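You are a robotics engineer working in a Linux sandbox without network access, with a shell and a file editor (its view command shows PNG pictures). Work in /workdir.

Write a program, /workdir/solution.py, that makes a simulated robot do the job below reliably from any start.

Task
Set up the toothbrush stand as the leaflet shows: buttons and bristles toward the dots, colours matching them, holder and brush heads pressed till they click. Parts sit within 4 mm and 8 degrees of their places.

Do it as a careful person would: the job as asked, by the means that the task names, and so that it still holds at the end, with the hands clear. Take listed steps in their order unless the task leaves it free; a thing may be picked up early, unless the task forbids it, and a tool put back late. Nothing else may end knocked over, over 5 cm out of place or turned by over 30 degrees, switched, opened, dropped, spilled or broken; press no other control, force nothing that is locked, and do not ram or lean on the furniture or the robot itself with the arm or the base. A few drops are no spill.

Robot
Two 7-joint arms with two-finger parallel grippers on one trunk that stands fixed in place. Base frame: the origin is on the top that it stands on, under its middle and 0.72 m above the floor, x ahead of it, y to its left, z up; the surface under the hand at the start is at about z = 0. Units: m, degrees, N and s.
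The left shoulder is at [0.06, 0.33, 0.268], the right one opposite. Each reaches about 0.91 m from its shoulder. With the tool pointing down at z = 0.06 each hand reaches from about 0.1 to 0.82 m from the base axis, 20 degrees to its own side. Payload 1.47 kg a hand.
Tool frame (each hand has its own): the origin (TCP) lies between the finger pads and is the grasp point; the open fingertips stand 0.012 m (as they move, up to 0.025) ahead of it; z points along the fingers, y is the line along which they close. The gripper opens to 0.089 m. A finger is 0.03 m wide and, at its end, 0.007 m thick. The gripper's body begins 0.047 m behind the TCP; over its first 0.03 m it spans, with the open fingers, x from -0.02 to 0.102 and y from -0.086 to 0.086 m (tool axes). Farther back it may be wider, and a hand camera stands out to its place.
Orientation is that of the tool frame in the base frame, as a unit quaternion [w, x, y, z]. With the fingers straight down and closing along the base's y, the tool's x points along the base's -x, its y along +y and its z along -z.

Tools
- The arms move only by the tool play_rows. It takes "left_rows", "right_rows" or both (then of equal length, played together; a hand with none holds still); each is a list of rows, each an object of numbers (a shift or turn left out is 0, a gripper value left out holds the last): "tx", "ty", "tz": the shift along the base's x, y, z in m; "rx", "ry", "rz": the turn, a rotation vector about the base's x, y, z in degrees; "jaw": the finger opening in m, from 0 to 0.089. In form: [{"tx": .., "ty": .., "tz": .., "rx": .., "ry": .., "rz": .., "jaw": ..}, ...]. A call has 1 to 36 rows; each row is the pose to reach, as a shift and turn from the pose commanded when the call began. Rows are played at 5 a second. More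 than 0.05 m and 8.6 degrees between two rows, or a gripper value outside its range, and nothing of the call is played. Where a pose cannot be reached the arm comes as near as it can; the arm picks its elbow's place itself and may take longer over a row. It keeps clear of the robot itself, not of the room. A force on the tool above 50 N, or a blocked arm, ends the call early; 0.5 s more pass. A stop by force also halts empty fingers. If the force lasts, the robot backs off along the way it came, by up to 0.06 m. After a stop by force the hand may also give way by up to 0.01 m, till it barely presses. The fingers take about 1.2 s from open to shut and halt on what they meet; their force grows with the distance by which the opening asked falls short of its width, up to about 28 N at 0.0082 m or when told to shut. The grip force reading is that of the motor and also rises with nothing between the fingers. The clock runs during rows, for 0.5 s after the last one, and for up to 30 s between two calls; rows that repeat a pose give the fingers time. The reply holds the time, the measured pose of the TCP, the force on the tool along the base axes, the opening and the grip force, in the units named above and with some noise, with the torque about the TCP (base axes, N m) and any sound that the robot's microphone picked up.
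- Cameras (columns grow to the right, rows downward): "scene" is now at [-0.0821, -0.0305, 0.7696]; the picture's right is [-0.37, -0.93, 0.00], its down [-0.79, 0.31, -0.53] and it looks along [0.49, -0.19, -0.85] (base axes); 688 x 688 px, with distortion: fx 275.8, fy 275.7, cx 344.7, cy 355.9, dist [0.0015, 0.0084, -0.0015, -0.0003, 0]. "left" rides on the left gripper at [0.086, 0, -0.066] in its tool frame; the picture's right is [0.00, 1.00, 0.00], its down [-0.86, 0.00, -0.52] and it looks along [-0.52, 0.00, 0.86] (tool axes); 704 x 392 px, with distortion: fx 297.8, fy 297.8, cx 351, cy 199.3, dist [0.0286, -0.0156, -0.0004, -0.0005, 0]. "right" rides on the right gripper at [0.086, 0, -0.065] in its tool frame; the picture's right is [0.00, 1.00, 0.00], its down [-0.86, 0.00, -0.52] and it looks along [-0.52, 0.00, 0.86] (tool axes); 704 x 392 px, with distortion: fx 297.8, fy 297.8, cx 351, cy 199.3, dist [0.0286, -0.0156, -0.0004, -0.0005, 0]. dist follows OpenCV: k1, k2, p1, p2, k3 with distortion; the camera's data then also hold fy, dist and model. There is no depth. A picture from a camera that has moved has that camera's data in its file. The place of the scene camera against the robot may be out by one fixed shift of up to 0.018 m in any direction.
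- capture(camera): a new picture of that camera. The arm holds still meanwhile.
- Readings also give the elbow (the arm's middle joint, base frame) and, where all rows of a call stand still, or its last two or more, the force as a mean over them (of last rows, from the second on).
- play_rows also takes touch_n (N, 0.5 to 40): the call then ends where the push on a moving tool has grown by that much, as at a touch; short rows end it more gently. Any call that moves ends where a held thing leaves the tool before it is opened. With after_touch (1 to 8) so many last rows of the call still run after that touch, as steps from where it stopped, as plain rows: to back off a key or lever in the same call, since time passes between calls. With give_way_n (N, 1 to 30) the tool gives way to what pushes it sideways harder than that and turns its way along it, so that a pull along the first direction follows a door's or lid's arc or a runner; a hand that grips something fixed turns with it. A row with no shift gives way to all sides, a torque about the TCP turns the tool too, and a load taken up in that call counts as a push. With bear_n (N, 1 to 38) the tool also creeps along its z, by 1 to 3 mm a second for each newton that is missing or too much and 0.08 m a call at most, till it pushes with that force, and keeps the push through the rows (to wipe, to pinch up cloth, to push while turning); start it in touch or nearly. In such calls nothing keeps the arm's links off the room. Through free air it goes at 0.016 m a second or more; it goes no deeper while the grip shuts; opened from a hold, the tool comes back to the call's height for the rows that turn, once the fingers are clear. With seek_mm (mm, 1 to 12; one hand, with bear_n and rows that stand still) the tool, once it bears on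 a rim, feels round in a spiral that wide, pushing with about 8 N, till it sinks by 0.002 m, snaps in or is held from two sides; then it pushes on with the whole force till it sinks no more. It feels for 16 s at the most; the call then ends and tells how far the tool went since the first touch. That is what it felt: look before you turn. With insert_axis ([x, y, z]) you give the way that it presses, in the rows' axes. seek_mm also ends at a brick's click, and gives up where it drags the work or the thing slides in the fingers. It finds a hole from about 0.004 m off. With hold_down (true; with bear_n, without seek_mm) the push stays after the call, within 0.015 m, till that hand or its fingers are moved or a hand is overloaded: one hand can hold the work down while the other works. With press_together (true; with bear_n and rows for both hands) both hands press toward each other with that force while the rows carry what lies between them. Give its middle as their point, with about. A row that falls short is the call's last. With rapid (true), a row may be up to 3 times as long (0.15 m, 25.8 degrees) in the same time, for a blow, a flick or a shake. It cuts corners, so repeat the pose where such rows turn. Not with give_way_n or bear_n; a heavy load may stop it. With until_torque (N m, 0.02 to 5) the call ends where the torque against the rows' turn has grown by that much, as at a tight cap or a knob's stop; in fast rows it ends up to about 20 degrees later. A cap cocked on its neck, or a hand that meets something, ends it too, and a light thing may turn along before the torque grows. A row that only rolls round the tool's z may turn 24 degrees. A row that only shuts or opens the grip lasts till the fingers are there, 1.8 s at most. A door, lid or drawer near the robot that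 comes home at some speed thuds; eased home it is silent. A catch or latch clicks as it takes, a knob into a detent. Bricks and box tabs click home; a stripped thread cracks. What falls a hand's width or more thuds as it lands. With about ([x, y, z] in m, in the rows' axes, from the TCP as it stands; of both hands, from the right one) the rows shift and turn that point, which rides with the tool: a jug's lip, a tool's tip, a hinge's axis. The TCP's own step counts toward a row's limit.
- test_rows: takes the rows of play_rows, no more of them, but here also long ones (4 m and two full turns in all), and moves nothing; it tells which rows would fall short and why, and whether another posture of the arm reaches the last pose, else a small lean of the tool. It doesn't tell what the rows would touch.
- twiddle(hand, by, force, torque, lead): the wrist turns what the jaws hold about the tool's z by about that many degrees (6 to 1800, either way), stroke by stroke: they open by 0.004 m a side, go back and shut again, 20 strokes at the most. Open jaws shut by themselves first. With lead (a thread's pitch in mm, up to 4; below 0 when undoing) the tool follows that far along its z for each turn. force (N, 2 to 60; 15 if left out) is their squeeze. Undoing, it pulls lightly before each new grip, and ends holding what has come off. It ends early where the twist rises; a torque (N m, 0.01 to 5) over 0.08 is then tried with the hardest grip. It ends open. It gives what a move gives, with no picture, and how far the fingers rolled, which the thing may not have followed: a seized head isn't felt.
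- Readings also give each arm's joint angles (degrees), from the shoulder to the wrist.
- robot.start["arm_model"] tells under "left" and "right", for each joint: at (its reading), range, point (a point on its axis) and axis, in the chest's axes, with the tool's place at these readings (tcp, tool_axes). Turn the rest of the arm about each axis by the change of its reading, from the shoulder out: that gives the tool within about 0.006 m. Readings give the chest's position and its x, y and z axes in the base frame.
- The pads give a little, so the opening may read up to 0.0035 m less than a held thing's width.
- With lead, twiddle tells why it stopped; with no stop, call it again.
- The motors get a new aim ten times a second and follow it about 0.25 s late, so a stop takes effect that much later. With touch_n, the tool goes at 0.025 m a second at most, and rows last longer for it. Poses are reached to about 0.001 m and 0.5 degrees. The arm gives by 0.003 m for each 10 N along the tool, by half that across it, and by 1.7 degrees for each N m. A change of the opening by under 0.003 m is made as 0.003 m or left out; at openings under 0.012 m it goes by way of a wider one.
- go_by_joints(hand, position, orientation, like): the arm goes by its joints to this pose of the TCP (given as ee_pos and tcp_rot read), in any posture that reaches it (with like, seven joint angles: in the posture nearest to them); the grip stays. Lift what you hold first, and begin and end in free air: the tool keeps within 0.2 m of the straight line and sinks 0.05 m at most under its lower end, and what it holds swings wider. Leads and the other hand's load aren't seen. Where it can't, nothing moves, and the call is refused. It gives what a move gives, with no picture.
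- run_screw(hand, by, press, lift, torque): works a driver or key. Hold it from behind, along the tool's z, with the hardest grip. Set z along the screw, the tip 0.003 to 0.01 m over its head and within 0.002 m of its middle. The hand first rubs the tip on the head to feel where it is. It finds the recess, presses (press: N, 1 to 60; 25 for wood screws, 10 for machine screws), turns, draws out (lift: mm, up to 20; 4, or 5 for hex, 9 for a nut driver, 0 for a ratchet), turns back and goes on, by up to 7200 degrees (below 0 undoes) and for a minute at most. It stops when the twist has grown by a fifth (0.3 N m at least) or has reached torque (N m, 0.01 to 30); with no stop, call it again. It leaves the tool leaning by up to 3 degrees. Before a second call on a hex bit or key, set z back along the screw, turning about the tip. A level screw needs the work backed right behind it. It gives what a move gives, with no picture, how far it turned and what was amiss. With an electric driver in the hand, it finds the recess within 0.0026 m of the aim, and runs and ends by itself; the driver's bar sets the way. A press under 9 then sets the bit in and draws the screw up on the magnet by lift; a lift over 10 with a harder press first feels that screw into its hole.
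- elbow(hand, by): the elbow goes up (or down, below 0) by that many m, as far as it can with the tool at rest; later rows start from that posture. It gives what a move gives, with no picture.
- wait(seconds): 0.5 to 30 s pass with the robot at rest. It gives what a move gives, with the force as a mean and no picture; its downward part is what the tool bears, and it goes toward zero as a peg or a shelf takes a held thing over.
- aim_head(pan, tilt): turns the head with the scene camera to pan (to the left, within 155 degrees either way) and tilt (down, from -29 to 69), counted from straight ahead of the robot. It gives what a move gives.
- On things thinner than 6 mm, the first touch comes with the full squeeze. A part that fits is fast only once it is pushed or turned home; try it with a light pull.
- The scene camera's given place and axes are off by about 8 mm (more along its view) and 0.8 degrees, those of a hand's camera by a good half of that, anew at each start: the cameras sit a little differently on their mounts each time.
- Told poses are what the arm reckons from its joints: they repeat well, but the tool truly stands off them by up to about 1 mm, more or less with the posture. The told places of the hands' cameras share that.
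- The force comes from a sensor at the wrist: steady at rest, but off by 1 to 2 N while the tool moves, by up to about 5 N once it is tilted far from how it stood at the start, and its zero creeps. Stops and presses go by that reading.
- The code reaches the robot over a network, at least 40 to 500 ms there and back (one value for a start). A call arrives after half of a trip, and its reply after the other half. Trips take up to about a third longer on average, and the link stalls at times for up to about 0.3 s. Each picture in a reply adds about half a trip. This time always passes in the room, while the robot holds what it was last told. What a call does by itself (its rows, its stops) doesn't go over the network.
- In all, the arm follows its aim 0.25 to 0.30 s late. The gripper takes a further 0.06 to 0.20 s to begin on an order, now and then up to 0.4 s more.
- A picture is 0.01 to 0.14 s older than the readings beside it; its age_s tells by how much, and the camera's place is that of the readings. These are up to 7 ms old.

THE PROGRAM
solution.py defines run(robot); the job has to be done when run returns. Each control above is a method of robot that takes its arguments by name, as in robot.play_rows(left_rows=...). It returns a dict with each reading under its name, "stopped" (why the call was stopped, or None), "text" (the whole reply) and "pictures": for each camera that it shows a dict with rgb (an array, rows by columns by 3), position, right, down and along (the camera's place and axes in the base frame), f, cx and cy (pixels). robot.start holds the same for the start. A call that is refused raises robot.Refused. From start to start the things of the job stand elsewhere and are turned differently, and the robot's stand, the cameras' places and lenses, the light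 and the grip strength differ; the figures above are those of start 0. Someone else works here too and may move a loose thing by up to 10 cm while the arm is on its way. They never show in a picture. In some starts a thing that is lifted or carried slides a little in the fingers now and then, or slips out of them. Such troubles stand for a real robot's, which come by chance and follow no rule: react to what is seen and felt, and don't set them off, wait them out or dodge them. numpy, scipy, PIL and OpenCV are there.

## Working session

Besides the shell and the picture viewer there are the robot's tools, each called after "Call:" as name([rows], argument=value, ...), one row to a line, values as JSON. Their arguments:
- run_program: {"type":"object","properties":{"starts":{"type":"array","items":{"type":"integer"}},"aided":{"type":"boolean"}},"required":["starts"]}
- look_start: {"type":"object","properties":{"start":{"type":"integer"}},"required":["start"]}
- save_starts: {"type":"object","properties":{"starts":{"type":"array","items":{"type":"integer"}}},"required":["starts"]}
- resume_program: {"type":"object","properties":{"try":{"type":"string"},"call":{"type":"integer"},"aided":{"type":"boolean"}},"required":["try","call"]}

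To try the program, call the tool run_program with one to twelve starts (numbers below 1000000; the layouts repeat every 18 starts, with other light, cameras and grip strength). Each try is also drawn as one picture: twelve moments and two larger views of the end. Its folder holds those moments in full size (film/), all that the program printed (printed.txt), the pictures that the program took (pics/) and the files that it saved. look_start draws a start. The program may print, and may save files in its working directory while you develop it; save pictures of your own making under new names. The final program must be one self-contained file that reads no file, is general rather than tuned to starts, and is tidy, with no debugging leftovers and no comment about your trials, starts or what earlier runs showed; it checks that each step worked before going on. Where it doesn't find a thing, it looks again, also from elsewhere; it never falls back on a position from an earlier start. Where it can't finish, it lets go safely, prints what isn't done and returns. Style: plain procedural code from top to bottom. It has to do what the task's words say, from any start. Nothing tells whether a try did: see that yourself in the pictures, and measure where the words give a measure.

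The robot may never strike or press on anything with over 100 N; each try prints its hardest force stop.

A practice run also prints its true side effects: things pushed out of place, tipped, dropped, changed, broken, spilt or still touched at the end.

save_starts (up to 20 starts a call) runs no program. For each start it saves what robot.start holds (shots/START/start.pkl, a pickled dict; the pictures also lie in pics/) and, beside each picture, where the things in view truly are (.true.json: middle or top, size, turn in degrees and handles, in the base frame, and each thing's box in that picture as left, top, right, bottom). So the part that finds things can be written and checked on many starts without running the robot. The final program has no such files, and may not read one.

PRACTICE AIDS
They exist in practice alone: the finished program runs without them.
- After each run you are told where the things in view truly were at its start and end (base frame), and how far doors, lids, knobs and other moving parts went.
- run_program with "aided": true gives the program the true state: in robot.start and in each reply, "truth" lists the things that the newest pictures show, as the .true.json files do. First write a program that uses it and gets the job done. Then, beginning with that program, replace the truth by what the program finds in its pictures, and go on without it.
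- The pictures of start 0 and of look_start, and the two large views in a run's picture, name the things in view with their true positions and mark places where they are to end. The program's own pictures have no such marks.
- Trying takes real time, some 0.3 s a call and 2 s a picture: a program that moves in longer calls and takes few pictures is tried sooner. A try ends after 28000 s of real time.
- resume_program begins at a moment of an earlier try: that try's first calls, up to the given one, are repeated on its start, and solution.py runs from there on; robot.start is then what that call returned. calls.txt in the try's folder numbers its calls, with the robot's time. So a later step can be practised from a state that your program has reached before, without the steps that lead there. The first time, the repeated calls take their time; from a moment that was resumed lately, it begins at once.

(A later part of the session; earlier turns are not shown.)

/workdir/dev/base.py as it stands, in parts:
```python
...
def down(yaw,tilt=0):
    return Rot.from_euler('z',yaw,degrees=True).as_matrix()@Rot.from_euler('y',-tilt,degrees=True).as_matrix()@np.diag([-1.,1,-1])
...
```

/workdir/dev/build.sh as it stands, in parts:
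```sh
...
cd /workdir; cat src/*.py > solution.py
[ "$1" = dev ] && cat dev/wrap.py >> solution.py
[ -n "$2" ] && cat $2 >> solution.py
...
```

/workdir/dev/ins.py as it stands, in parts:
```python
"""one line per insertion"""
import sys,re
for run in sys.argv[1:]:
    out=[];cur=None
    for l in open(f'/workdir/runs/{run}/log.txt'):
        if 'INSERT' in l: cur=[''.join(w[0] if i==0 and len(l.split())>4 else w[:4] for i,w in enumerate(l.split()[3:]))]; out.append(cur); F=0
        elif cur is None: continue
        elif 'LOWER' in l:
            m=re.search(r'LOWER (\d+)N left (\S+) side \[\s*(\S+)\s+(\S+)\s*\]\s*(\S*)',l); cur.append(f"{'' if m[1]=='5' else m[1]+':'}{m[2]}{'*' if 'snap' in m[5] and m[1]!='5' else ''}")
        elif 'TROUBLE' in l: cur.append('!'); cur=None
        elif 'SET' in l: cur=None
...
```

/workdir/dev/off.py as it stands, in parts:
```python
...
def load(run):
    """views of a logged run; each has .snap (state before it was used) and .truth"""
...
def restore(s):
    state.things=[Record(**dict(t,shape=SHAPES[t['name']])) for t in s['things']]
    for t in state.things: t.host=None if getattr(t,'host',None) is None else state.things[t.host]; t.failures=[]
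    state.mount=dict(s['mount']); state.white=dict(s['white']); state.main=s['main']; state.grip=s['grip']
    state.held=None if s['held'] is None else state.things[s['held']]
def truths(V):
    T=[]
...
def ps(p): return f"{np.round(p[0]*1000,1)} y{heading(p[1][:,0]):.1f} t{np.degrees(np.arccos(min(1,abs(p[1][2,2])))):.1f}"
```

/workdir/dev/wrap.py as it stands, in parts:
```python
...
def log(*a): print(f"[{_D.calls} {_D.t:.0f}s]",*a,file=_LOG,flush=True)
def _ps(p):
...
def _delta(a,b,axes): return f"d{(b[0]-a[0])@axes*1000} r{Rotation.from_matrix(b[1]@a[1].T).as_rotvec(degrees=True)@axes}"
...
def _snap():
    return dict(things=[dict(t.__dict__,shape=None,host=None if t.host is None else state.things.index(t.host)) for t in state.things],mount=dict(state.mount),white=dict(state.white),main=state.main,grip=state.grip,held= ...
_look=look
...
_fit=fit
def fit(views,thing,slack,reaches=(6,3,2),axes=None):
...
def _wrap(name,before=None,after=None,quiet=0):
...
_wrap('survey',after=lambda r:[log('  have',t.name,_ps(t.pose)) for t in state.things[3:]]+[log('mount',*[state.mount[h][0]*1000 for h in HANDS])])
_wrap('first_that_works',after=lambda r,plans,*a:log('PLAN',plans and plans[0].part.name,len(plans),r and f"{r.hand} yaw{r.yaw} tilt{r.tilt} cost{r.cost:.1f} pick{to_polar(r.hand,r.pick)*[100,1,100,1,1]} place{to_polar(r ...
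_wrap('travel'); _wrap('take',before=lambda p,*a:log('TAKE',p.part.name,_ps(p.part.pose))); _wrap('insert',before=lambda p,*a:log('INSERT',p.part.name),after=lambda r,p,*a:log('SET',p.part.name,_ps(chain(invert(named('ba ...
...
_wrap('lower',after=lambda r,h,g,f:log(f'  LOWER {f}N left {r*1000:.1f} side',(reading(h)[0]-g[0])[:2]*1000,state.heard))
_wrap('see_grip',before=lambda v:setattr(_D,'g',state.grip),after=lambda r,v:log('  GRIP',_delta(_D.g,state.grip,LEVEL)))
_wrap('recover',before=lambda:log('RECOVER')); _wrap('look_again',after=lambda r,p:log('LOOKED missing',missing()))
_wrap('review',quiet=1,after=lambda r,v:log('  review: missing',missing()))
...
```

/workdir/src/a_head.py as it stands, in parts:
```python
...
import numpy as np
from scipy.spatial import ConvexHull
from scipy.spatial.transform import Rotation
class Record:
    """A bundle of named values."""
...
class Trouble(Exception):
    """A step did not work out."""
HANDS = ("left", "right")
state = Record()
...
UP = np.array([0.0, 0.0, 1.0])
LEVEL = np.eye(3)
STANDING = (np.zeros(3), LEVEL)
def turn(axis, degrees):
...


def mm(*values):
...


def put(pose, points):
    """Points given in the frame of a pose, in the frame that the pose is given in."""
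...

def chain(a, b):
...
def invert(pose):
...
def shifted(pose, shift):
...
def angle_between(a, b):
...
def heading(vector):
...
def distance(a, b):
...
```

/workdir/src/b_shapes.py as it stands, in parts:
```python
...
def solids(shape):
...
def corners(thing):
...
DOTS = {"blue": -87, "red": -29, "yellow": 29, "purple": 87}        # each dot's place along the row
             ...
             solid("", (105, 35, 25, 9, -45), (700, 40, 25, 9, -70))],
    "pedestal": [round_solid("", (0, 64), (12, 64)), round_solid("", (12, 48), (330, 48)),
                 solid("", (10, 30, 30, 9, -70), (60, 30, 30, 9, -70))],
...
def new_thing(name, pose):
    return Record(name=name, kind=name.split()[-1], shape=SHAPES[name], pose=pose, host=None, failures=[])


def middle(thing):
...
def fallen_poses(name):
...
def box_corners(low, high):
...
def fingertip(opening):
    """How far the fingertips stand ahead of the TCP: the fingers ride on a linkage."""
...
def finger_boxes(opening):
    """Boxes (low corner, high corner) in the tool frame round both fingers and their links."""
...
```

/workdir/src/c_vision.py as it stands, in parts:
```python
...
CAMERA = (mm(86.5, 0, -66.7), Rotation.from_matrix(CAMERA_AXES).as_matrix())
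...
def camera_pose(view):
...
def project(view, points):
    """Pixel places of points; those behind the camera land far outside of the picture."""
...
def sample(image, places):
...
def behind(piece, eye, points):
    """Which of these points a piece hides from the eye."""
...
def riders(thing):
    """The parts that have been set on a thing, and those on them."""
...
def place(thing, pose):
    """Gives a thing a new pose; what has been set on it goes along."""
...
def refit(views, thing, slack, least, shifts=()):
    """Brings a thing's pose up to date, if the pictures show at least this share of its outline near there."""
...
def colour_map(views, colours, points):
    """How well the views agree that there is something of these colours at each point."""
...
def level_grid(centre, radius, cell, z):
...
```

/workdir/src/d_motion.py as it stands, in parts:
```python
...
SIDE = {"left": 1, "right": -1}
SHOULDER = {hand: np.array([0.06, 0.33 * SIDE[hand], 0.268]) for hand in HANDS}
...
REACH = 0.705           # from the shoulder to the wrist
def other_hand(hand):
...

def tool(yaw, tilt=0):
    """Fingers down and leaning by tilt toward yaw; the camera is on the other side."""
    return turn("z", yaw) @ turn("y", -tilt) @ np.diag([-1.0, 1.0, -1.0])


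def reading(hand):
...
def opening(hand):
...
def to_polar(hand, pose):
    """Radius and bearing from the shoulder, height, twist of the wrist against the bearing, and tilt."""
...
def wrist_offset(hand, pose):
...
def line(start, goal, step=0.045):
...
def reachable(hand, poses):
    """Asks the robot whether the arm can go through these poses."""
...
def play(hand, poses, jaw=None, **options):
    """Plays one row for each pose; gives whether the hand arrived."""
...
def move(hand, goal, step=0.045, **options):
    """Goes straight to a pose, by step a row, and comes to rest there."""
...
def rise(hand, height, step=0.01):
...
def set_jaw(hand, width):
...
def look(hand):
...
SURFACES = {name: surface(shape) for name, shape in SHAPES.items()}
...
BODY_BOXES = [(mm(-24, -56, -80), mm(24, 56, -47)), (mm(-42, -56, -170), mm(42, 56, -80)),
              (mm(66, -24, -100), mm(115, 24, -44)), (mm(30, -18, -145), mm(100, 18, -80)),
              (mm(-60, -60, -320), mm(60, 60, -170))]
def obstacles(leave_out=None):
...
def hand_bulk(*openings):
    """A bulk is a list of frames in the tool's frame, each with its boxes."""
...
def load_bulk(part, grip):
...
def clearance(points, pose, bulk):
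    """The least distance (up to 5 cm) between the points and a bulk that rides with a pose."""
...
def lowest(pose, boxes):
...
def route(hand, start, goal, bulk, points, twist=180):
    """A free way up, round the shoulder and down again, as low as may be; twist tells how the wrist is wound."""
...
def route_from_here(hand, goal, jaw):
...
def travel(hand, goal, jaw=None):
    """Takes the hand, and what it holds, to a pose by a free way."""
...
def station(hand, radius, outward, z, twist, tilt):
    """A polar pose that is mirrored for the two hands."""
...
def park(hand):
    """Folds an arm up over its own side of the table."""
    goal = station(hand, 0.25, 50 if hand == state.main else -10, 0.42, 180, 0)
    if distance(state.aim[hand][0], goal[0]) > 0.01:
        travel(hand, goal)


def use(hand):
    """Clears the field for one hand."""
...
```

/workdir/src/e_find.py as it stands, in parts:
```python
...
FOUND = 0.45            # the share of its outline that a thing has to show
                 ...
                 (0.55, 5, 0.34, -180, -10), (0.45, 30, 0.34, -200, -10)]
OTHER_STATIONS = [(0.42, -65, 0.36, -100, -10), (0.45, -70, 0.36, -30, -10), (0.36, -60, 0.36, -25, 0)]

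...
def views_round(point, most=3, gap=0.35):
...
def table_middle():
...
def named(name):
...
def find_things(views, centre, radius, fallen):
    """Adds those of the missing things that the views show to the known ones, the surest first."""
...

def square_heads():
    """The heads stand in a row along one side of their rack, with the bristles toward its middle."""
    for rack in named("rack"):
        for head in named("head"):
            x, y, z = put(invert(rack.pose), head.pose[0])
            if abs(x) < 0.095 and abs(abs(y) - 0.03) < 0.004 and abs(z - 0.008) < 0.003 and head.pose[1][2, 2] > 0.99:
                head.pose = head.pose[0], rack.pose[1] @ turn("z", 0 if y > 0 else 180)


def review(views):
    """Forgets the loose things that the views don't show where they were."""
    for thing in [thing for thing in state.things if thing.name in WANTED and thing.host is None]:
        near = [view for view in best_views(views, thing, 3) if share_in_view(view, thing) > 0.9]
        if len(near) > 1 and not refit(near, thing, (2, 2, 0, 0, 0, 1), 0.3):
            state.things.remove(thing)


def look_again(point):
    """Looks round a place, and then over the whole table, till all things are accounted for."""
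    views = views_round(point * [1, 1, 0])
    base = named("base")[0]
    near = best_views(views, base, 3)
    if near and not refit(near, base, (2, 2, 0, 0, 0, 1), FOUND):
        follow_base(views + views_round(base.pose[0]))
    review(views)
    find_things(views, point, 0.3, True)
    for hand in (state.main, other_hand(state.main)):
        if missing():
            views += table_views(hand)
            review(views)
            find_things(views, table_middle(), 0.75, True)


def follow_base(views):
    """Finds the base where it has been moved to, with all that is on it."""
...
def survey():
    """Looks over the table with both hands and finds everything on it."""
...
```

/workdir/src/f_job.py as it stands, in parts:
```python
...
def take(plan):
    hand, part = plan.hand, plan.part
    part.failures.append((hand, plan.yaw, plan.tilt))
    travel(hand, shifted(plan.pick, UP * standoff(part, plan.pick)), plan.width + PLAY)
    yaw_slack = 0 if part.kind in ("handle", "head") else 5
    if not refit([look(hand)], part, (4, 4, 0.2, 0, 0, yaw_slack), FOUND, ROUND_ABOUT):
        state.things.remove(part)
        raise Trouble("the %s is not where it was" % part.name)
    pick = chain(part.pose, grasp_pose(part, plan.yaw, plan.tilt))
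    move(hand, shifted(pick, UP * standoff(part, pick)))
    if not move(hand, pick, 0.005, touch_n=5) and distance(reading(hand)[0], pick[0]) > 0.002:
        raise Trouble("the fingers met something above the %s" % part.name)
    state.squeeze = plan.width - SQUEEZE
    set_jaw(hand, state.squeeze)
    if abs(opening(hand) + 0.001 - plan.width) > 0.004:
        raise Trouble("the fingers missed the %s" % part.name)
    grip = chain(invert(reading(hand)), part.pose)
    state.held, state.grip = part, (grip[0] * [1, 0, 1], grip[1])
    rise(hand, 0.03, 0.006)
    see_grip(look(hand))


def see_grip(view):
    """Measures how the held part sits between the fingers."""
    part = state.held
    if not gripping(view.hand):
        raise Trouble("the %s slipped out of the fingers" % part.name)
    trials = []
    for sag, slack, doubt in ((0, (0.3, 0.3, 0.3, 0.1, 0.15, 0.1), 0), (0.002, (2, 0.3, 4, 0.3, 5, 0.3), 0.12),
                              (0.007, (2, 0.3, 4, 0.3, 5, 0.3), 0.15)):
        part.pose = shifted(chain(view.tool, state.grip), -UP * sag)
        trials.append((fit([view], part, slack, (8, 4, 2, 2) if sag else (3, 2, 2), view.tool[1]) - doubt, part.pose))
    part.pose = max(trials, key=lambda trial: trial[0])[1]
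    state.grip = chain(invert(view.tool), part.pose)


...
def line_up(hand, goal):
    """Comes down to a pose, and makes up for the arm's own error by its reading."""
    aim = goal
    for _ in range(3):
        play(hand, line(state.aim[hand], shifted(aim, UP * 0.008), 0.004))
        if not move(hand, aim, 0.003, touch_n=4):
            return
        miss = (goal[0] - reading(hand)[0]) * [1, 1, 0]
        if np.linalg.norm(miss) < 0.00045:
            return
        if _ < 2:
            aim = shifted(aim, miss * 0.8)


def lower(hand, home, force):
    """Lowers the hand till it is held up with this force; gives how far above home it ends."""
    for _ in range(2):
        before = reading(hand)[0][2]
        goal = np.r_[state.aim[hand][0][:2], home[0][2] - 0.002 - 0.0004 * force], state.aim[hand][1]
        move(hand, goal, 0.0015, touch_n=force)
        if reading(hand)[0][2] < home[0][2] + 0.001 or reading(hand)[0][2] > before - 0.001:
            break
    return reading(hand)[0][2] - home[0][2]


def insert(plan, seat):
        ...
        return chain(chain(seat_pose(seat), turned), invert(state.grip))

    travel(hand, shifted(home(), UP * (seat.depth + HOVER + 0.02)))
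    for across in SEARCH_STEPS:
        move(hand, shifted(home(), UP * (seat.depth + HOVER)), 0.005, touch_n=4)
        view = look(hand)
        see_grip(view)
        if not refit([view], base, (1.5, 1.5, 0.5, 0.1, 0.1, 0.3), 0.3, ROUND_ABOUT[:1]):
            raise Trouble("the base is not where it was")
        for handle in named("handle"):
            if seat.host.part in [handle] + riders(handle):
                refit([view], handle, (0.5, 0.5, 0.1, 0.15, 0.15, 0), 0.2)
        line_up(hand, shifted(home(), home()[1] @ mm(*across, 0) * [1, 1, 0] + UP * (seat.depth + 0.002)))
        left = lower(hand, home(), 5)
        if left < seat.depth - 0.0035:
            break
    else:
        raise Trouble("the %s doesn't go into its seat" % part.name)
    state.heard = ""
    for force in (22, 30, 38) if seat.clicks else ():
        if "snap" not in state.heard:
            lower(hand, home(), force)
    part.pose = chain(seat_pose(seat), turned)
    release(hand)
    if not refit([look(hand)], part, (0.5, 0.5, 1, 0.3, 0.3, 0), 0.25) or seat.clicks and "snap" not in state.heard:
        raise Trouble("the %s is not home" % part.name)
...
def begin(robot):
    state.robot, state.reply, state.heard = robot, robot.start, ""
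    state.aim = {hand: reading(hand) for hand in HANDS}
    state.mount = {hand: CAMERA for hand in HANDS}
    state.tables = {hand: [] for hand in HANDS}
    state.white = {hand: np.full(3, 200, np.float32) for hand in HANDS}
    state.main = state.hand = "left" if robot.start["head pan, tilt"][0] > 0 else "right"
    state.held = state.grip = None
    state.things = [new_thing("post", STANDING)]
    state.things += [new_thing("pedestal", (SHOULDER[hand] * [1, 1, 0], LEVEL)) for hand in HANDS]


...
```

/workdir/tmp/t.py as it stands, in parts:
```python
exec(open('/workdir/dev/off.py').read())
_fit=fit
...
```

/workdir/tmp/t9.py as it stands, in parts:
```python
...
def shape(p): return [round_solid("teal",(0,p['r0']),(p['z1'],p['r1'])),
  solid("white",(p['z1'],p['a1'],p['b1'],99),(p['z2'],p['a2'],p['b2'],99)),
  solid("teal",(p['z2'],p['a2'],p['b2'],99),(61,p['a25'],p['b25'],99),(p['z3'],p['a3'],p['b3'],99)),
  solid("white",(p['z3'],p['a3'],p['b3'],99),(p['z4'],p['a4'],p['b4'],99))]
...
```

View /workdir/tmp/a.png

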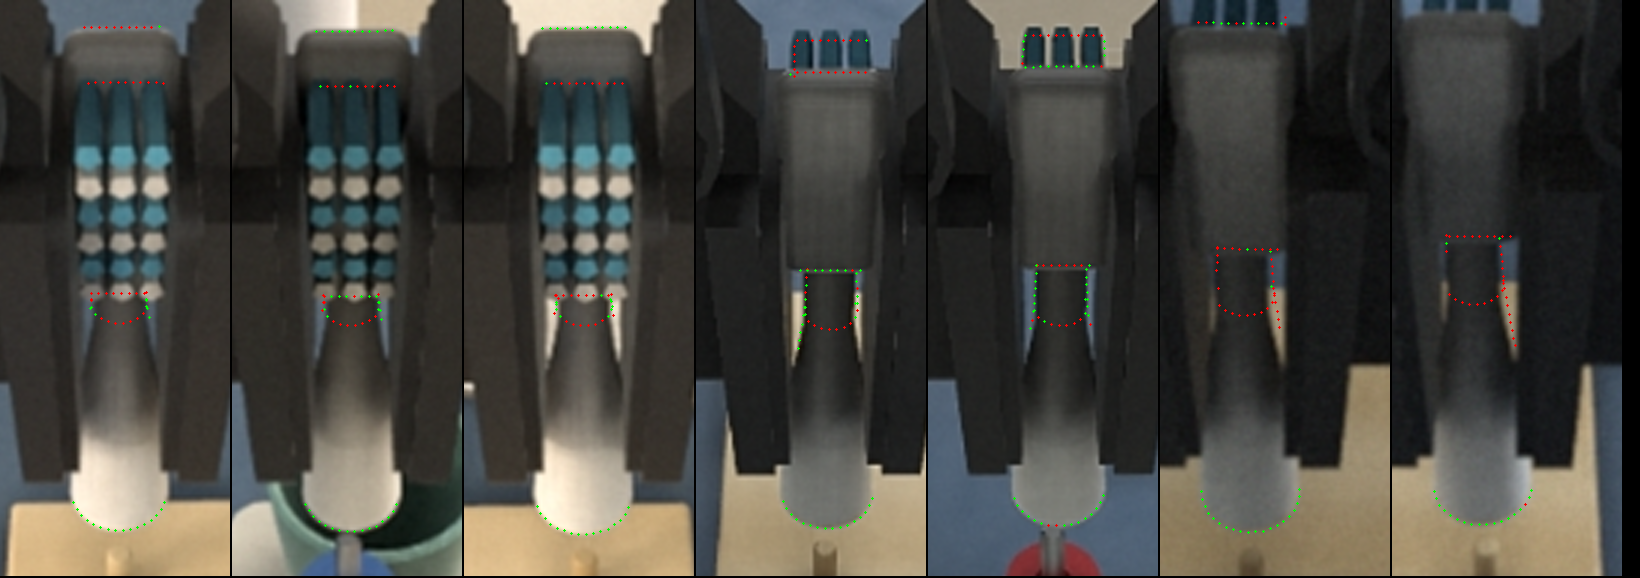

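```bash
cd /workdir && cp -r src tmp/src_014
cat > src/f_plan.py <<'E'

# ---------------------------------------------------------------- choosing a grasp

ANY_YAW = range(0, 360, 15)

# For each kind of part: the hand's yaws round it, its width there and the height of the fingertips on it (mm).
GRASPS = {
    "holder": [((0, 180), 46, 24)],
    "tube": [((0, 180), 11, 86), ((90, 270), 31, 48)],
    "timer": [(ANY_YAW, 22.6, 52)],
    "tumbler": [(ANY_YAW, 57, 54)],
    "handle": [((0, 180), 23.7, 82), ((90, 270), 28.7, 82)],
    "ring": [(ANY_YAW, 18.2, 1.2)],
    "head": [((0, 90, 180, 270), 10.8, 22)],
    "cover": [((0, 180), 20.1, 8), ((90, 270), 16.4, 8)],
}
# The turns that leave a part looking the same.
LIKE_TURNS = {"tube": [0, 180], "cover": [0, 180], "timer": ANY_YAW, "tumbler": ANY_YAW, "ring": ANY_YAW}
MOST_LEAN = 58
PLAY = 0.014            # by how much the fingers open wider than a part
SQUEEZE = 0.009         # by how much they are told to shut narrower
HOVER = 0.016           # how far above its seat a part is looked at


def upright(pose):
    return pose[1][2, 2] > 0.97


def lean(axes):
    """How far the fingers lean from straight down; infinite unless they close about level."""
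    return np.degrees(np.arccos(np.clip(-axes[2, 2], -1, 1))) if abs(axes[2, 1]) < 0.2 else np.inf


def grasps_on(part):
    """The grasps that come at a part from above, the straightest first."""
    found = [Record(axes=tool(yaw, tilt), width=width / 1000, height=height / 1000)
             for yaws, width, height in GRASPS[part.kind] for yaw in yaws for tilt in range(-168, 181, 12)]
    for grasp in found:
        grasp.lean = lean(part.pose[1] @ grasp.axes)
    return sorted([grasp for grasp in found if grasp.lean < MOST_LEAN], key=lambda grasp: grasp.lean)


def grasp_pose(part, grasp, later_up):
    """The tool's pose in the frame of a part that it holds; later_up is the part's way up when it is set down."""
    up, fingers = part.pose[1][2], finger_boxes(grasp.width)
    pad = np.array([np.clip(-0.046 * (up @ grasp.axes[:, 0]), -0.011, 0.011), 0, fingertip(grasp.width) - 0.004])
    pose = UP * (grasp.height + 0.004) - grasp.axes @ pad - up * 0.008 * (abs(up[2]) < 0.5), grasp.axes
    for way, most in ((up, 0.03), (later_up, 0.013 * (part.kind != "ring"))):
        tips = min((put(pose, box_corners(*box)) @ way).min() for box in fingers)
        pose = shifted(pose, way * np.clip((corners(part) @ way).min() + 0.001 - tips, 0, most))
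    return pose


def standoff(part, pose):
    """How far above a grasp the fingers are clear of the part."""
    return max(put(part.pose, corners(part))[:, 2].max() + 0.012 - lowest(pose, finger_boxes(0.03)), 0.03)


def strain(hand, pose):
    """How awkward a pose is for the arm; infinite where it is out of the question."""
    wrist, (_, bearing, _, twist, _) = wrist_offset(hand, pose), to_polar(hand, pose)
    outward, across, up = turn("z", -bearing) @ wrist
    stretch, fold = np.linalg.norm(wrist), np.linalg.norm([max(outward - 0.05, 0), across / 2, up])
    if stretch > REACH or fold < 0.13 or outward < 0.08 or not 22 < twist < 338:
        return np.inf
    return (abs(twist - 180) / 160) ** 4 + 70 * max(0.185 - fold, 0) + 25 * max(stretch - 0.67, 0)


def crowding(points, pose, width):
    """How tight it is for the hand to come down to a pose; infinite where there is no room."""
    points, bulk = points[np.linalg.norm(points[:, :2] - pose[0][:2], axis=1) < 0.35], hand_bulk(width + PLAY)
    if lowest(pose, BODY_BOXES) < 0.006:
        return np.inf
    room, tips = 0.05, lowest(pose, bulk[0][1])
    for lift in np.arange(0, 0.26, 0.025):
        points = points[points[:, 2] > tips + lift - (0.012 if lift else 0.0005)]
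        room = min(room, clearance(points, shifted(pose, UP * lift), bulk))
        if room < 0.0025:
            return np.inf
    return 3 * max(1 - room / 0.012, 0) ** 2


def pose_cost(hand, points, pose, width):
    """How bad it is for a hand to work in a pose."""
    slant = lean(pose[1])
    cost = strain(hand, pose) + strain(hand, shifted(pose, UP * 0.04)) / 10 + slant / 20 if slant < MOST_LEAN else np.inf
    return cost + crowding(points, pose, width) if cost < np.inf else cost


def alike(a, b):
    return distance(a[0], b[0]) < 0.03 and distance(a[1][:, 2], b[1][:, 2]) < 0.15 and angle_between(a[1], b[1]) < 35


def options(hand, part, goals):
    """The ways in which a hand could take a part and set it at one of the goals (pose, cost), the best first."""
    points, found, costs = obstacles(part), [], {}

    def cost_at(pose, width):
        key = tuple(np.r_[pose[0], pose[1].ravel()].round(4))
        if key not in costs:
            costs[key] = pose_cost(hand, points, pose, width)
        return costs[key]

    least = min(cost for _, cost in goals)
    for grasp in grasps_on(part):
        if sum(plan.cost < least + grasp.lean / 10 for plan in found) > 20:
            break
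        pose = grasp_pose(part, grasp, goals[0][0][1][2])
        pick = chain(part.pose, pose)
        if clearance(SURFACES[part.name], pose, hand_bulk(grasp.width + 0.004)) == 0:
            continue
        first = cost_at(pick, grasp.width) + 2 * sum(alike(pick, other) for other in part.tried)
        for goal, extra in goals if first < np.inf else []:
            put_at = chain(goal, pose)
            cost = first + extra + cost_at(put_at, grasp.width)
            if cost < np.inf:
                cost += abs(to_polar(hand, put_at)[3] - to_polar(hand, pick)[3]) / 360
                found.append(Record(cost=cost, hand=hand, part=part, width=grasp.width, grasp=pose,
                                    goal=goal, pick=pick, place=put_at))
    return sorted(found, key=lambda plan: plan.cost)


def first_that_works(plans, lift):
    """The first of the plans that the robot says it can follow; lift is the height of the approach to the goal."""
    failed = []
    for plan in sorted(plans, key=lambda plan: plan.cost):
        if len(failed) >= 14:
            break
        if any(alike(pose, other) for pose in (plan.pick, plan.place) for other in failed):
            continue
        use(plan.hand)
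        above = shifted(plan.pick, UP * standoff(plan.part, plan.pick))
        there = route_from_here(plan.hand, above, plan.width + PLAY)
        if not (there and reachable(plan.hand, there + [plan.pick])):
            failed.append(plan.pick)
            continue
        bulk = hand_bulk(plan.width) + load_bulk(plan.part, invert(plan.grasp))
        onward = route(plan.hand, above, shifted(plan.place, UP * lift), bulk, obstacles(plan.part))
        if onward and reachable(plan.hand, there[::3] + [above] + onward[::2] + [plan.place]):
            return plan
        failed.append(plan.place)
    return None


def seat_pose(seat):
    return chain(seat.host.part.pose, (seat.mouth - UP * seat.depth, LEVEL))


def seat_goals(seat):
    turns = LIKE_TURNS.get(seat.name.split()[-1], [0])
    return [(chain(seat_pose(seat), (np.zeros(3), turn("z", yaw))), 0) for yaw in turns]


def loose(name):
    return [thing for thing in named(name) if thing.host is None]


def direct_plan(seat, dearest):
    """The best way to take a standing part straight to its seat."""
    for hand in hands_in_order():
        plans = [plan for part in loose(seat.name) if upright(part.pose)
                 for plan in options(hand, part, seat_goals(seat)) if plan.cost < dearest]
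        plan = first_that_works(plans, seat.depth + HOVER)
        if plan:
            return plan
    return None


def free_spots(part, hands, count):
    """Places on the bare table with room round them that these hands reach well, each with its cost."""
    size = np.linalg.norm(corners(part), axis=1).max() if part.kind == "holder" else 0.03
    spots = TABLE_GRID[cv2.erode(state.bare.astype(np.uint8), np.ones((7, 7), np.uint8)) > 0].astype(float)
    room = cKDTree(obstacles(part)[:, :2]).query(spots[:, :2])[0] - size
    costs = 40 * np.maximum(0.09 - room, 0) + 2 * np.linalg.norm(spots - part.pose[0] * [1, 1, 0], axis=1)
    for hand in hands:
        costs += 20 * np.maximum(abs(np.linalg.norm((spots - SHOULDER[hand])[:, :2], axis=1) - 0.43) - 0.13, 0)
    costs[room < 0.015] = np.inf
    for _ in range(count):
        if np.isfinite(costs).any():
            spot, cost = spots[costs.argmin()], costs.min()
            costs[np.linalg.norm(spots - spot, axis=1) < 0.09] = np.inf
            yield spot, cost


def parking(part, rest, hand, seat=None):
    """Goals on the table for a part; best is one at which it faces the arm as it will in its seat."""
    ghost = seat and new_thing(part.name, seat_pose(seat))
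    fitter = next((other for other in hands_in_order() if seat and options(other, ghost, seat_goals(seat))), hand)
    period = 360 / len(LIKE_TURNS.get(part.kind, [0]))
    goals = []
    for spot, cost in free_spots(part, {hand, fitter}, 4):
        best = heading(spot - SHOULDER[fitter])
        best += heading(ghost.pose[1][:, 0]) - heading(ghost.pose[0] - SHOULDER[fitter]) if seat else 0
        for yaw in range(0, 360, 30):
            off = abs((yaw + period / 2) % period - period / 2)
            goals.append((chain((spot, turn("z", best + yaw)), rest), cost + off / 45))
    return goals


def relay_plan(parts, seat=None):
    """A way to set one of these parts on a free spot: standing, or else lying, as a step toward that."""
    for rest in [STANDING] + [rest for rest in fallen_poses(parts[0].name) if abs(rest[1][2, 2]) < 0.5]:
        for hand in hands_in_order():
            goals = parking(parts[0], rest, hand, seat)
            movable = [part for part in parts if goals and (upright(rest) or not upright(part.pose))]
            plan = first_that_works([plan for part in movable for plan in options(hand, part, goals)], HOVER)
            if plan:
                return plan
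    return None


def clearing_plan(parts):
    """A way to move a loose neighbour of these parts out of the way."""
    def gap(thing):
        return min(distance(middle(thing)[:2], middle(part)[:2]) for part in parts)

    others = [thing for thing in state.things if thing.kind in GRASPS and thing.host is None and thing not in parts]
    plans = (relay_plan([thing]) for thing in sorted(others, key=gap) if gap(thing) < 0.11)
    return next((plan for plan in plans if plan), None)
E
cat > src/g_job.py <<'E'


# ---------------------------------------------------------------- taking and setting down

ROUND_ABOUT = [mm(0, 0, 0), mm(4, 0, 0), mm(-4, 0, 0), mm(0, 4, 0), mm(0, -4, 0)]
SEARCH_STEPS = [(0, 0), (0, 0), (1.3, 0), (-1.3, 0), (0, 1.3), (0, -1.3), (2.5, 0), (-2.5, 0)]


def gripping(hand):
    return state.held is not None and opening(hand) > state.squeeze + 0.002


def take(plan):
    """Picks a part up as planned, after a close look at it."""
    hand, part = plan.hand, plan.part
    part.tried.append(plan.pick)
    travel(hand, shifted(plan.pick, UP * standoff(part, plan.pick)), plan.width + PLAY)
    yaw_slack = 0 if part.kind in ("handle", "head") else 5
    if not refit([look(hand)], part, (4, 4, 0.2, 0, 0, yaw_slack), FOUND, ROUND_ABOUT):
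        state.things.remove(part)
        raise Trouble("the %s is not where it was" % part.name)
    pick = chain(part.pose, plan.grasp)
    move(hand, shifted(pick, UP * standoff(part, pick)))
    if not move(hand, pick, 0.005, touch_n=5) and distance(reading(hand)[0], pick[0]) > 0.002:
        raise Trouble("the fingers did not get down to the %s" % part.name)
    state.squeeze = plan.width - SQUEEZE
    set_jaw(hand, state.squeeze)
    if abs(opening(hand) + 0.001 - plan.width) > 0.004:
        raise Trouble("the fingers missed the %s" % part.name)
    grip = chain(invert(reading(hand)), part.pose)
    state.held, state.grip = part, (grip[0] * [1, 0, 1], grip[1])
    rise(hand, 0.03, 0.006)
    see_grip(look(hand))


def see_grip(view):
    """Measures how the held part sits between the fingers. It slides most readily along them."""
    part, axes = state.held, view.tool[1]
    if not gripping(view.hand):
        raise Trouble("the %s slipped out of the fingers" % part.name)
    part.pose = before = chain(view.tool, state.grip)
    best = fit([view], part, (0.3, 0.3, 0.3, 0.1, 0.15, 0.1), (3, 2, 2), axes), part.pose
    for doubt, slack, across in ((0.08, (0.5, 0.4, 4, 0.1, 0.3, 0.1), [0]), (0.25, (3, 0.4, 4, 0.3, 5, 0.3), [-9, -3, 3, 9])):
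        for slide in [mm(x, 0, z) for x in across for z in range(-18, 25, 6) if best[0] < 0.95 - doubt]:
            part.pose = shifted(before, axes @ slide)
            best = max(best, (fit([view], part, slack, (8, 4, 2, 2), axes) - doubt, part.pose), key=lambda trial: trial[0])
    part.pose = best[1]
    state.grip = chain(invert(view.tool), part.pose)


def release(hand):
    part = state.held
    set_jaw(hand, opening(hand) + PLAY)
    state.held = None
    rise(hand, standoff(part, reading(hand)))


def line_up(hand, goal):
    """Comes down to a pose, and makes up for the arm's own error by its reading."""
    miss, aim = np.zeros(3), goal
    for _ in range(3):
        aim = shifted(aim, miss * 0.8)
        play(hand, line(state.aim[hand], shifted(aim, UP * 0.008), 0.004))
        arrived = move(hand, aim, 0.003, touch_n=4)
        miss = (goal[0] - reading(hand)[0]) * [1, 1, 0]
        if not arrived or np.linalg.norm(miss) < 0.00045:
            return


def lower(hand, home, force):
    """Lowers the hand till it is held up with this force; gives how far above home it ends."""
    for _ in range(2):
        before = reading(hand)[0][2]
        goal = np.r_[state.aim[hand][0][:2], home[0][2] - 0.003 - 0.0004 * force], state.aim[hand][1]
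        move(hand, goal, 0.0015, touch_n=force)
        if reading(hand)[0][2] < home[0][2] + 0.001 or reading(hand)[0][2] > before - 0.001:
            break
    return reading(hand)[0][2] - home[0][2]


def set_down(hand, goal):
    """Stands or lays the held part on the table."""
    travel(hand, shifted(chain(goal, invert(state.grip)), UP * 0.035))
    see_grip(look(hand))
    home = chain(goal, invert(state.grip))
    move(hand, shifted(home, UP * 0.015), 0.005, touch_n=4)
    lower(hand, shifted(home, -UP * 0.005), 3)
    state.held.pose = goal
    release(hand)


def put_aside(hand):
    """Sets the held part on any free spot that suits the way it is held."""
    part, points = state.held, obstacles(state.held)
    part.pose = chain(reading(hand), state.grip)
    for rest in [STANDING] + fallen_poses(part.name):
        goals = [(cost + pose_cost(hand, points, chain(goal, invert(state.grip)), opening(hand)), goal)
                 for goal, cost in parking(part, rest, hand)]
        for cost, goal in sorted(goals, key=lambda entry: entry[0])[:12]:
            place_at = chain(goal, invert(state.grip))
            way = cost < np.inf and route_from_here(hand, shifted(place_at, UP * 0.035), opening(hand))
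            if way and reachable(hand, way + [place_at]):
                return set_down(hand, goal)
    raise Trouble("there is no room for the %s" % part.name)


def see_seat(view, seat):
    """Brings the poses of the base and of the handle under a seat up to date."""
    base = named("base")[0]
    place(base, (base.pose[0] * [1, 1, 0], turn("z", heading(base.pose[1][:, 0]))))
    if not refit([view], base, (1.5, 1.5, 0.5, 0.1, 0.1, 0.3), 0.3, ROUND_ABOUT[:1]):
        raise Trouble("the base is not where it was")
    for handle in named("handle"):
        if seat.host.part in [handle] + riders(handle):
            refit([view], handle, (0.5, 0.5, 0.1, 0.15, 0.15, 0), 0.2)


def insert(plan, seat):
    """Sets the held part into its seat, presses it home if it is to click, and lets go."""
    hand, part = plan.hand, plan.part
    yaw = heading((seat_pose(seat)[1].T @ plan.goal[1])[:, 0])
    if LIKE_TURNS.get(part.kind) is ANY_YAW:
        yaw = heading((seat_pose(seat)[1].T @ plan.place[1] @ state.grip[1])[:, 0])

    def seated():
        return chain(seat_pose(seat), (np.zeros(3), turn("z", yaw)))

    def home(lift=0.0):
        return shifted(chain(seated(), invert(state.grip)), UP * lift)

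    travel(hand, home(seat.depth + HOVER + 0.02))
    for across in SEARCH_STEPS:
        move(hand, home(seat.depth + HOVER), 0.005, touch_n=4)
        view = look(hand)
        see_grip(view)
        see_seat(view, seat)
        if seat.latch and distance(home()[0], chain(seated(), plan.grasp)[0]) > 0.008:
            raise Trouble("the %s has slid too far in the fingers to be pressed" % part.name)
        line_up(hand, shifted(home(seat.depth + 0.002), home()[1] @ mm(*across, 0) * [1, 1, 0]))
        left = lower(hand, home(), 5)
        if seat.latch + 0.004 < left < seat.depth - 0.004:
            left = lower(hand, home(), 9)
        if left < seat.latch + 0.004:
            break
    else:
        raise Trouble("the %s doesn't go into its seat" % part.name)
    state.heard = ""
    for force in (22, 30, 38) if seat.latch else ():
        if "snap" not in state.heard:
            lower(hand, home(), force)
    if seat.latch and "snap" not in state.heard:
        raise Trouble("the %s doesn't click" % part.name)
    part.pose = seated()
    release(hand)
    if not refit([look(hand)], part, (0.5, 0.5, 1, 0.3, 0.3, 0), 0.25) and not seat.latch:
        state.things.remove(part)
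        raise Trouble("the %s did not stay in its seat" % part.name)
    seat.part, part.host = part, seat.host.part


def let_go():
    """Frees the working hand; gives the place where something may have been left."""
    hand = state.hand
    if gripping(hand):
        rise(hand, 0.04)
        try:
            put_aside(hand)
            return reading(hand)[0]
        except Trouble as trouble:
            print(trouble)
    if gripping(hand):
        lower(hand, (reading(hand)[0] * [1, 1, 0], LEVEL), 3)
    if state.held:
        state.things.remove(state.held)
    state.held = None
    set_jaw(hand, opening(hand) + PLAY)
    rise(hand, 0.06)
    return reading(hand)[0]


# ---------------------------------------------------------------- the job

def fill(seat):
    """Gets a part into a seat, by way of a free spot where it has fallen over or is hard to take."""
    moves = 0
    for _ in range(9):
        try:
            if not loose(seat.name):
                look_again(np.r_[table_middle(), 0])
            parts = loose(seat.name)
            if not parts:
                return
            plan = direct_plan(seat, 7 if moves == 0 else np.inf)
            if plan:
                take(plan)
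                return insert(plan, seat)
            moves += 1
            plan = relay_plan(parts, seat) or moves > 1 and clearing_plan(parts)
            if plan:
                take(plan)
                set_down(plan.hand, plan.goal)
                look_again(plan.goal[0])
            elif moves > 1:
                return
        except Trouble as trouble:
            print(trouble)
            look_again(let_go())


def leaflet_steps():
    """The seats to be filled, step by step: each has its mouth on its host, its depth and its latch's travel (mm)."""
    def seat(name, host, mouth, depth, latch=0):
        return Record(name=name, host=host, mouth=mm(*mouth), depth=depth / 1000, latch=latch / 1000, part=None)

    base = Record(part=named("base")[0])
    holder = seat("holder", base, (50, 31, 26), 14, 7.5)
    handles = [seat("handle", base, (x, -28, 26), 18) for x in DOTS.values()]
    heads = [seat("head", handle, (0, 0, 140), 17, 7) for handle in handles]
    return [[holder],
            [seat("timer", holder, (28, 0, 36), 28), seat("tube", holder, (-22, 0, 36), 22)],
            [seat("tumbler", base, (-78, 31, 26), 10)],
            handles,
            [seat(colour + " ring", handle, (0, 0, 140), 25) for colour, handle in zip(DOTS, handles)],
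            heads,
            [seat(colour + " cover", head, (0, -3.5, 68), 24) for colour, head in zip(DOTS, heads)]]


def inspect(steps):
    """Looks at the stand from several sides, and counts the seats whose parts are not seen there as empty."""
    base = named("base")[0]
    views = views_round(base.pose[0] + UP * 0.08, 4, 0.33)
    refit(views, base, (2, 2, 0, 0, 0, 1), FOUND)
    for seat in [seat for step in steps for seat in step if seat.part]:
        support = max([fit([view], seat.part, (0.3, 0.3, 0.3, 0.1, 0.1, 0), (3, 2)) for view in views], default=1)
        note(seat, support)


def begin(robot):
    state.robot, state.reply, state.heard = robot, robot.start, ""
    state.aim = {hand: reading(hand) for hand in HANDS}
    state.mount = {hand: CAMERA for hand in HANDS}
    state.tables = {hand: [] for hand in HANDS}
    state.white = {hand: np.full(3, 200, np.float32) for hand in HANDS}
    state.main = state.hand = "left" if robot.start["head pan, tilt"][0] > 0 else "right"
    state.held = state.grip = None
    state.bare = np.zeros(TABLE_GRID.shape[:2], bool)
    state.things = [new_thing("post", STANDING)]
    state.things += [new_thing("pedestal", (SHOULDER[hand] * [1, 1, 0], LEVEL)) for hand in HANDS]


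def run(robot):
    begin(robot)
    survey()
    steps = leaflet_steps()
    for step in steps:
        for seat in step + step:
            if seat.part is None and seat.host.part:
                fill(seat)
    inspect(steps)
    park(state.hand)
    print("not done:", [seat.name for step in steps for seat in step if seat.part is None])
E
rm src/f_job.py
python - <<'E'
s=open('src/a_head.py').read()
s=s.replace("import ConvexHull","import ConvexHull, cKDTree"); open('src/a_head.py','w').write(s)
s=open('src/b_shapes.py').read()
s=s.replace("failures=[]","tried=[]"); open('src/b_shapes.py','w').write(s)
s=open('src/d_motion.py').read()
s=s.replace('''def tool(yaw''','''def hands_in_order():
    return [state.main, other_hand(state.main)]


def tool(yaw''')
s=s.replace('''    """Folds an arm up over its own side of the table."""
    goal = station(hand, 0.25, 50 if hand == state.main else -10, 0.42, 180, 0)
''','''    """Takes an arm up and out of the other's way: the main one along the table, which runs as the leaflet stands."""
    goal = station(hand, 0.25, -10, 0.42, 180, 0)
    for leaflet in [thing for thing in state.things if thing.name == "leaflet" and hand == state.main]:
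        along = leaflet.pose[1][:, 0] * np.sign(leaflet.pose[1][0, 0])
        goal = station(hand, 0.5, np.clip(SIDE[hand] * heading(along), 15, 55), 0.42, 180, 0)
''')
open('src/d_motion.py','w').write(s)
s=open('src/e_find.py').read()
s=s.replace('''OTHER_STATIONS =''','''TABLE_GRID = level_grid((0.3, 0), 0.9, 0.015, 0)
OTHER_STATIONS =''')
s=s.replace('''def review(views):''','''def face_handles(views):
    """Turns round each loose handle whose dark button panel shows on its back rather than on its front."""
    for handle in [thing for thing in named("handle") if thing.host is None]:
        votes = 0
        for view, side in [(view, side) for view in views for side in (1, -1)]:
            eye = camera_pose(view)[0]
            points = put(handle.pose, np.array([mm(x, 12.1 * side, z) for z in (58, 64, 80, 92) for x in (-3, 3)]))
            facing = side * handle.pose[1][:, 1] @ (eye - points[2]) / distance(eye, points[2])
            places = project(view, points)[None]
            hidden = any(behind(piece, put(invert(other.pose), eye), put(invert(other.pose), points)).any()
                         for other in in_the_way(view, handle) for piece in solids(other.shape))
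            if facing > 0.15 and sample(view.free, places).all() and not hidden:
                light = sample(view.rgb, places)[0].sum(1) + 1.0
                votes += side * facing * np.clip(np.log(light[:6].mean() / light[6:].mean() / 0.68), -0.3, 0.3)
        if votes < 0:
            handle.pose = chain(handle.pose, (np.zeros(3), turn("z", 180)))


def note_bare_table(views):
    state.bare |= colour_map(views, "table", TABLE_GRID) > 0.7


def review(views):''')
s=s.replace('''            find_things(views, table_middle(), 0.75, True)
''','''            find_things(views, table_middle(), 0.75, True)
    face_handles(views)
    note_bare_table(views)
''')
s=s.replace('''    square_heads()
    state.survey = views''','''    square_heads()
    face_handles(views)
    note_bare_table(views)''')
s=s.replace("for hand in (state.main, other_hand(state.main)):","for hand in hands_in_order():")
open('src/e_find.py','w').write(s)
s=open('dev/off.py').read()
s=s.replace("t.failures=[]","t.tried=[]"); open('dev/off.py','w').write(s)
s=open('dev/wrap.py').read()
s=s.replace("yaw{r.yaw} tilt{r.tilt} ","w{r.width*1000:.0f} ")
s=s.replace("_wrap('recover',before=lambda:log('RECOVER'))","_wrap('let_go',before=lambda:log('RECOVER')); _wrap('set_down',before=lambda h,g:log('SETDOWN',state.held.name,_ps(g))); _wrap('relay_plan',before=lambda p,*a:log('RELAY?',p[0].name,*[_ps(x.pose) for x in p]),after=lambda r,*a:log('  cpu',round(_D.cpu)))")
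s=s.replace("_wrap('see_grip',before=lambda v:setattr(_D,'g',state.grip),after=lambda r,v:log('  GRIP',_delta(_D.g,state.grip,LEVEL)))","_wrap('see_grip',quiet=1,before=lambda v:setattr(_D,'g',state.grip),after=lambda r,v:log('  GRIP',state.held.name,_delta(_D.g,state.grip,LEVEL),f's{_fit([v],state.held,(0,)*6,(2,)):.2f}'))\ndef note(seat,s): log('INSPECT',seat.name,f'{s:.2f}',_delta(seat_pose(seat),(seat.part.pose[0],seat_pose(seat)[1]),LEVEL))")
s=s.replace("main=state.main,","main=state.main,bare=np.packbits(state.bare),").replace("shape=None,","shape=None,tried=[],")
open('dev/wrap.py','w').write(s)
E
dev/build.sh dev
cat > tmp/t12.py <<'E'
import sys,time; sys.path.insert(0,'dev')
from off import *
for run in ('014_start1','014_start9','014_start13','014_start14'):
    V=load(run); restore(V[15].snap); T=truths(V[:15])
    for flip in (0,1):
        for h in named('handle'): h.pose=chain(h.pose,(np.zeros(3),turn('z',180*flip)))
        t=time.time(); face_handles(V[:15])
        print(run,[round((heading(h.pose[1][:,0])-min([x for x in T if 'handle' in x['name']],key=lambda x:distance(np.array(x['centre'][:2]),h.pose[0][:2]))['yaw']+180)%360-180) for h in named('handle')],round(time.time()-t,1))
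E
python tmp/t12.py
```

```text
1539 solution.py
014_start1 [0, 0, 0, 0] 0.2
014_start1 [0, 0, 0, 0] 0.2
014_start9 [0, 0, 1, 1] 0.2
014_start9 [0, 0, 1, 1] 0.2
014_start13 [2, 0, 0, 1] 0.2
014_start13 [2, 0, 0, 1] 0.2
014_start14 [0, 0, -2, 0] 0.2
014_start14 [0, 0, -2, 0] 0.2
```

```bash
cd /workdir && cat >> dev/off.py <<'E'
def stub(V):
    """planner without a robot"""
    g=globals(); g['reachable']=lambda *a:True; g['use']=lambda h:None
    state.aim={h:station(h,.35,0,.4,180,0) for h in HANDS}
    state.reply={h+'_opening':.05 for h in HANDS}; state.reply.update({h+'_joint angles':[0]*7 for h in HANDS})
    state.bare=np.zeros(TABLE_GRID.shape[:2],bool); note_bare_table(V[:15])
def seats_of():
    """the leaflet's seats with the parts that stand in them"""
    S=[s for step in leaflet_steps() for s in step]
    for s in S:
        if s.host.part:
            for t in named(s.name):
                if t.host is s.host.part and distance(t.pose[0],seat_pose(s)[0])<.01: s.part=t
    return S
def pl(r): return r and f"{r.hand} cost{r.cost:.1f} w{r.width*1000:.0f} pick{(to_polar(r.hand,r.pick)*[100,1,100,1,1]).round()} place{(to_polar(r.hand,r.place)*[100,1,100,1,1]).round()} goal {ps(r.goal)}"
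E
cat > tmp/t13.py <<'E'
import sys,time; sys.path.insert(0,'dev')
from off import *
for run,i,name in (('014_start13',266,'blue ring'),('014_start13',319,'purple ring'),('014_start13',451,'red cover'),('014_start1',308,'purple ring')):
    V=load(run); v=[v for v in V if v.id>i][0]; restore(v.snap); stub(V)
    seat=[s for s in seats_of() if s.name==name][0]
    t=time.time(); print(run,name,'direct',pl(direct_plan(seat,np.inf)),round(time.time()-t,1))
    t=time.time(); print('   relay',pl(relay_plan(loose(name),seat)),round(time.time()-t,1))
E
python tmp/t13.py
```

```text
014_start13 blue ring direct left cost0.5 w18 pick[ 55. -78.   3. 102.   0.] place[ 51. -72.  15. 102.  -0.] goal [ 219.1 -152.6  124.5] y14.9 t0.2 2.1
   relay left cost1.9 w18 pick[ 55. -78.   3. 102.   0.] place[  52. -112.    3.  111.    0.] goal [-135. -150.    0.] y-16.0 t0.0 4.6
014_start13 purple ring direct right cost0.4 w18 pick[ 32.  78.   3. 221.  -0.] place[ 29.  11.  15. 214.  -0.] goal [ 342.2 -276.   122.3] y-75.0 t0.2 0.7
   relay right cost1.4 w18 pick[ 32.  78.   3. 221.  -0.] place[ 54. 103.   3. 214.   0.] goal [-60. 195.   0.] y17.0 t0.0 1.6
014_start13 red cover direct None 0.8
   relay None 2.3
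014_start1 purple ring direct left cost0.1 w18 pick[ 57.  12.   3. 116.  -0.] place[ 40. -14.  15. 119.   0.] goal [449.1 231.4 123.5] y-30.7 t0.1 0.5
   relay left cost1.3 w18 pick[ 57.  12.   3. 116.  -0.] place[ 29.  47.   3. 134.   0.] goal [255. 540.   0.] y45.6 t0.0 1.2
```

```bash
cd /workdir && cat >> dev/off.py <<'E'
def why(part):
    print(part.name,ps(part.pose),'in leaflet frame',(put(invert(named('leaflet')[0].pose),part.pose[0])*1000).round())
    for g in grasps_on(part):
        pose=grasp_pose(part,g,UP); pick=chain(part.pose,pose); bulk=hand_bulk(g.width+PLAY); worst=(1,'',0)
        for t in state.things:
            if t is part or distance(t.pose[0],pick[0])>.45: continue
            P=put(t.pose,SURFACES[t.name]); P=P[P[:,2]>lowest(pick,bulk[0][1])-.0005]
            for lift in np.arange(0,.26,.025): worst=min(worst,(round(clearance(P,shifted(pick,UP*lift),bulk),4),t.name,round(lift,3)))
        print(f"  w{g.width*1000:.0f} yaw{heading(pick[1][:,1])-90:.0f} tilt{to_polar('left',pick)[4]:.0f} self{clearance(SURFACES[part.name], pose, hand_bulk(g.width + 0.004))*1000:.1f}",[round(strain(h,pick),1) for h in HANDS],*worst)
E
cat > tmp/t14.py <<'E'
import sys,time; sys.path.insert(0,'dev')
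from off import *
V=load('014_start13'); v=[v for v in V if v.id>451][0]; restore(v.snap); stub(V); why(loose('red cover')[0])
E
python tmp/t14.py | sed 's/np.float64//g' | cut -c1-100
```

```text
red cover [280.9 -40.5   0. ] y68.3 t0.0 in leaflet frame [-117. -141.   -0.]
  w20 yaw68 tilt0 self2.0 [(0.0), inf] 0.0 handle 0.0
  w20 yaw-112 tilt-0 self2.0 [(0.4), (0.0)] 0.0 leaflet 0.0
  w16 yaw-202 tilt-0 self2.0 [(0.0), (0.0)] 0.0 tumbler 0.0
  w16 yaw-22 tilt0 self2.0 [(0.6), (0.2)] 0.0 tumbler 0.0
  w20 yaw68 tilt-12 self2.0 [(0.0), inf] 0.0005 tumbler 0.0
  w20 yaw-112 tilt12 self2.0 [(0.4), (0.0)] 0.0 leaflet 0.0
  w16 yaw-202 tilt12 self2.0 [(0.0), (0.0)] 0.0 tumbler 0.0
  w16 yaw-22 tilt-12 self2.0 [(0.6), (0.2)] 0.0 tumbler 0.0
  w16 yaw-202 tilt-12 self2.0 [(0.0), (0.0)] 0.0 tumbler 0.0
  w16 yaw-22 tilt12 self2.0 [(0.6), (0.2)] 0.0 tumbler 0.0
  w20 yaw68 tilt12 self2.0 [(0.0), inf] 0.0 blue cover 0.025
  w20 yaw-112 tilt-12 self2.0 [(0.4), (0.0)] 0.0 leaflet 0.0
  w20 yaw68 tilt-24 self2.0 [(0.0), inf] 0.0021 leaflet 0.0
  w20 yaw-112 tilt24 self2.0 [(0.4), (0.0)] 0.0 leaflet 0.0
  w16 yaw-202 tilt24 self2.0 [(0.0), (0.0)] 0.0 tumbler 0.0
  w16 yaw-22 tilt-24 self2.0 [(0.6), (0.2)] 0.0 tumbler 0.0
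  w16 yaw-202 tilt-24 self2.0 [(0.0), (0.0)] 0.0 tumbler 0.0
  w16 yaw-22 tilt24 self2.0 [(0.6), (0.2)] 0.0 tumbler 0.0
  w20 yaw68 tilt24 self2.0 [(0.0), inf] 0.0 blue cover 0.0
  w20 yaw-112 tilt-24 self2.0 [(0.4), (0.0)] 0.0 blue cover 0.0
  w20 yaw68 tilt-36 self2.0 [(0.0), inf] 0.0 leaflet 0.0
  w20 yaw-112 tilt36 self2.0 [(0.4), (0.0)] 0.0 leaflet 0.0
  w16 yaw-202 tilt36 self2.0 [(0.0), (0.0)] 0.0 leaflet 0.0
  w16 yaw-22 tilt-36 self2.0 [(0.6), (0.2)] 0.0 tumbler 0.0
  w16 yaw-202 tilt-36 self2.0 [(0.0), (0.0)] 0.0 tumbler 0.025
  w16 yaw-22 tilt36 self2.0 [(0.6), (0.2)] 0.0 rack 0.0
  w20 yaw68 tilt36 self2.0 [(0.0), inf] 0.0 base 0.0
  w20 yaw-112 tilt-36 self2.0 [(0.4), (0.8)] 0.0 blue cover 0.0
  w20 yaw68 tilt-48 self2.0 [(0.0), inf] 0.0 leaflet 0.0
  w20 yaw-112 tilt48 self2.0 [(0.4), (0.0)] 0.0 leaflet 0.0
  w16 yaw-202 tilt48 self2.0 [(0.0), (0.0)] 0.0 leaflet 0.0
  w16 yaw-22 tilt-48 self2.0 [(0.6), (0.2)] 0.0 leaflet 0.0
  w16 yaw-202 tilt-48 self2.0 [(0.0), (0.0)] 0.0035 base 0.0
  w16 yaw-22 tilt48 self2.0 [(0.6), (0.2)] 0.0 rack 0.0
  w20 yaw68 tilt48 self2.0 [(0.0), inf] 0.0 base 0.0
  w20 yaw-112 tilt-48 self2.0 [(0.4), (2.7)] 0.0 blue cover 0.0
```

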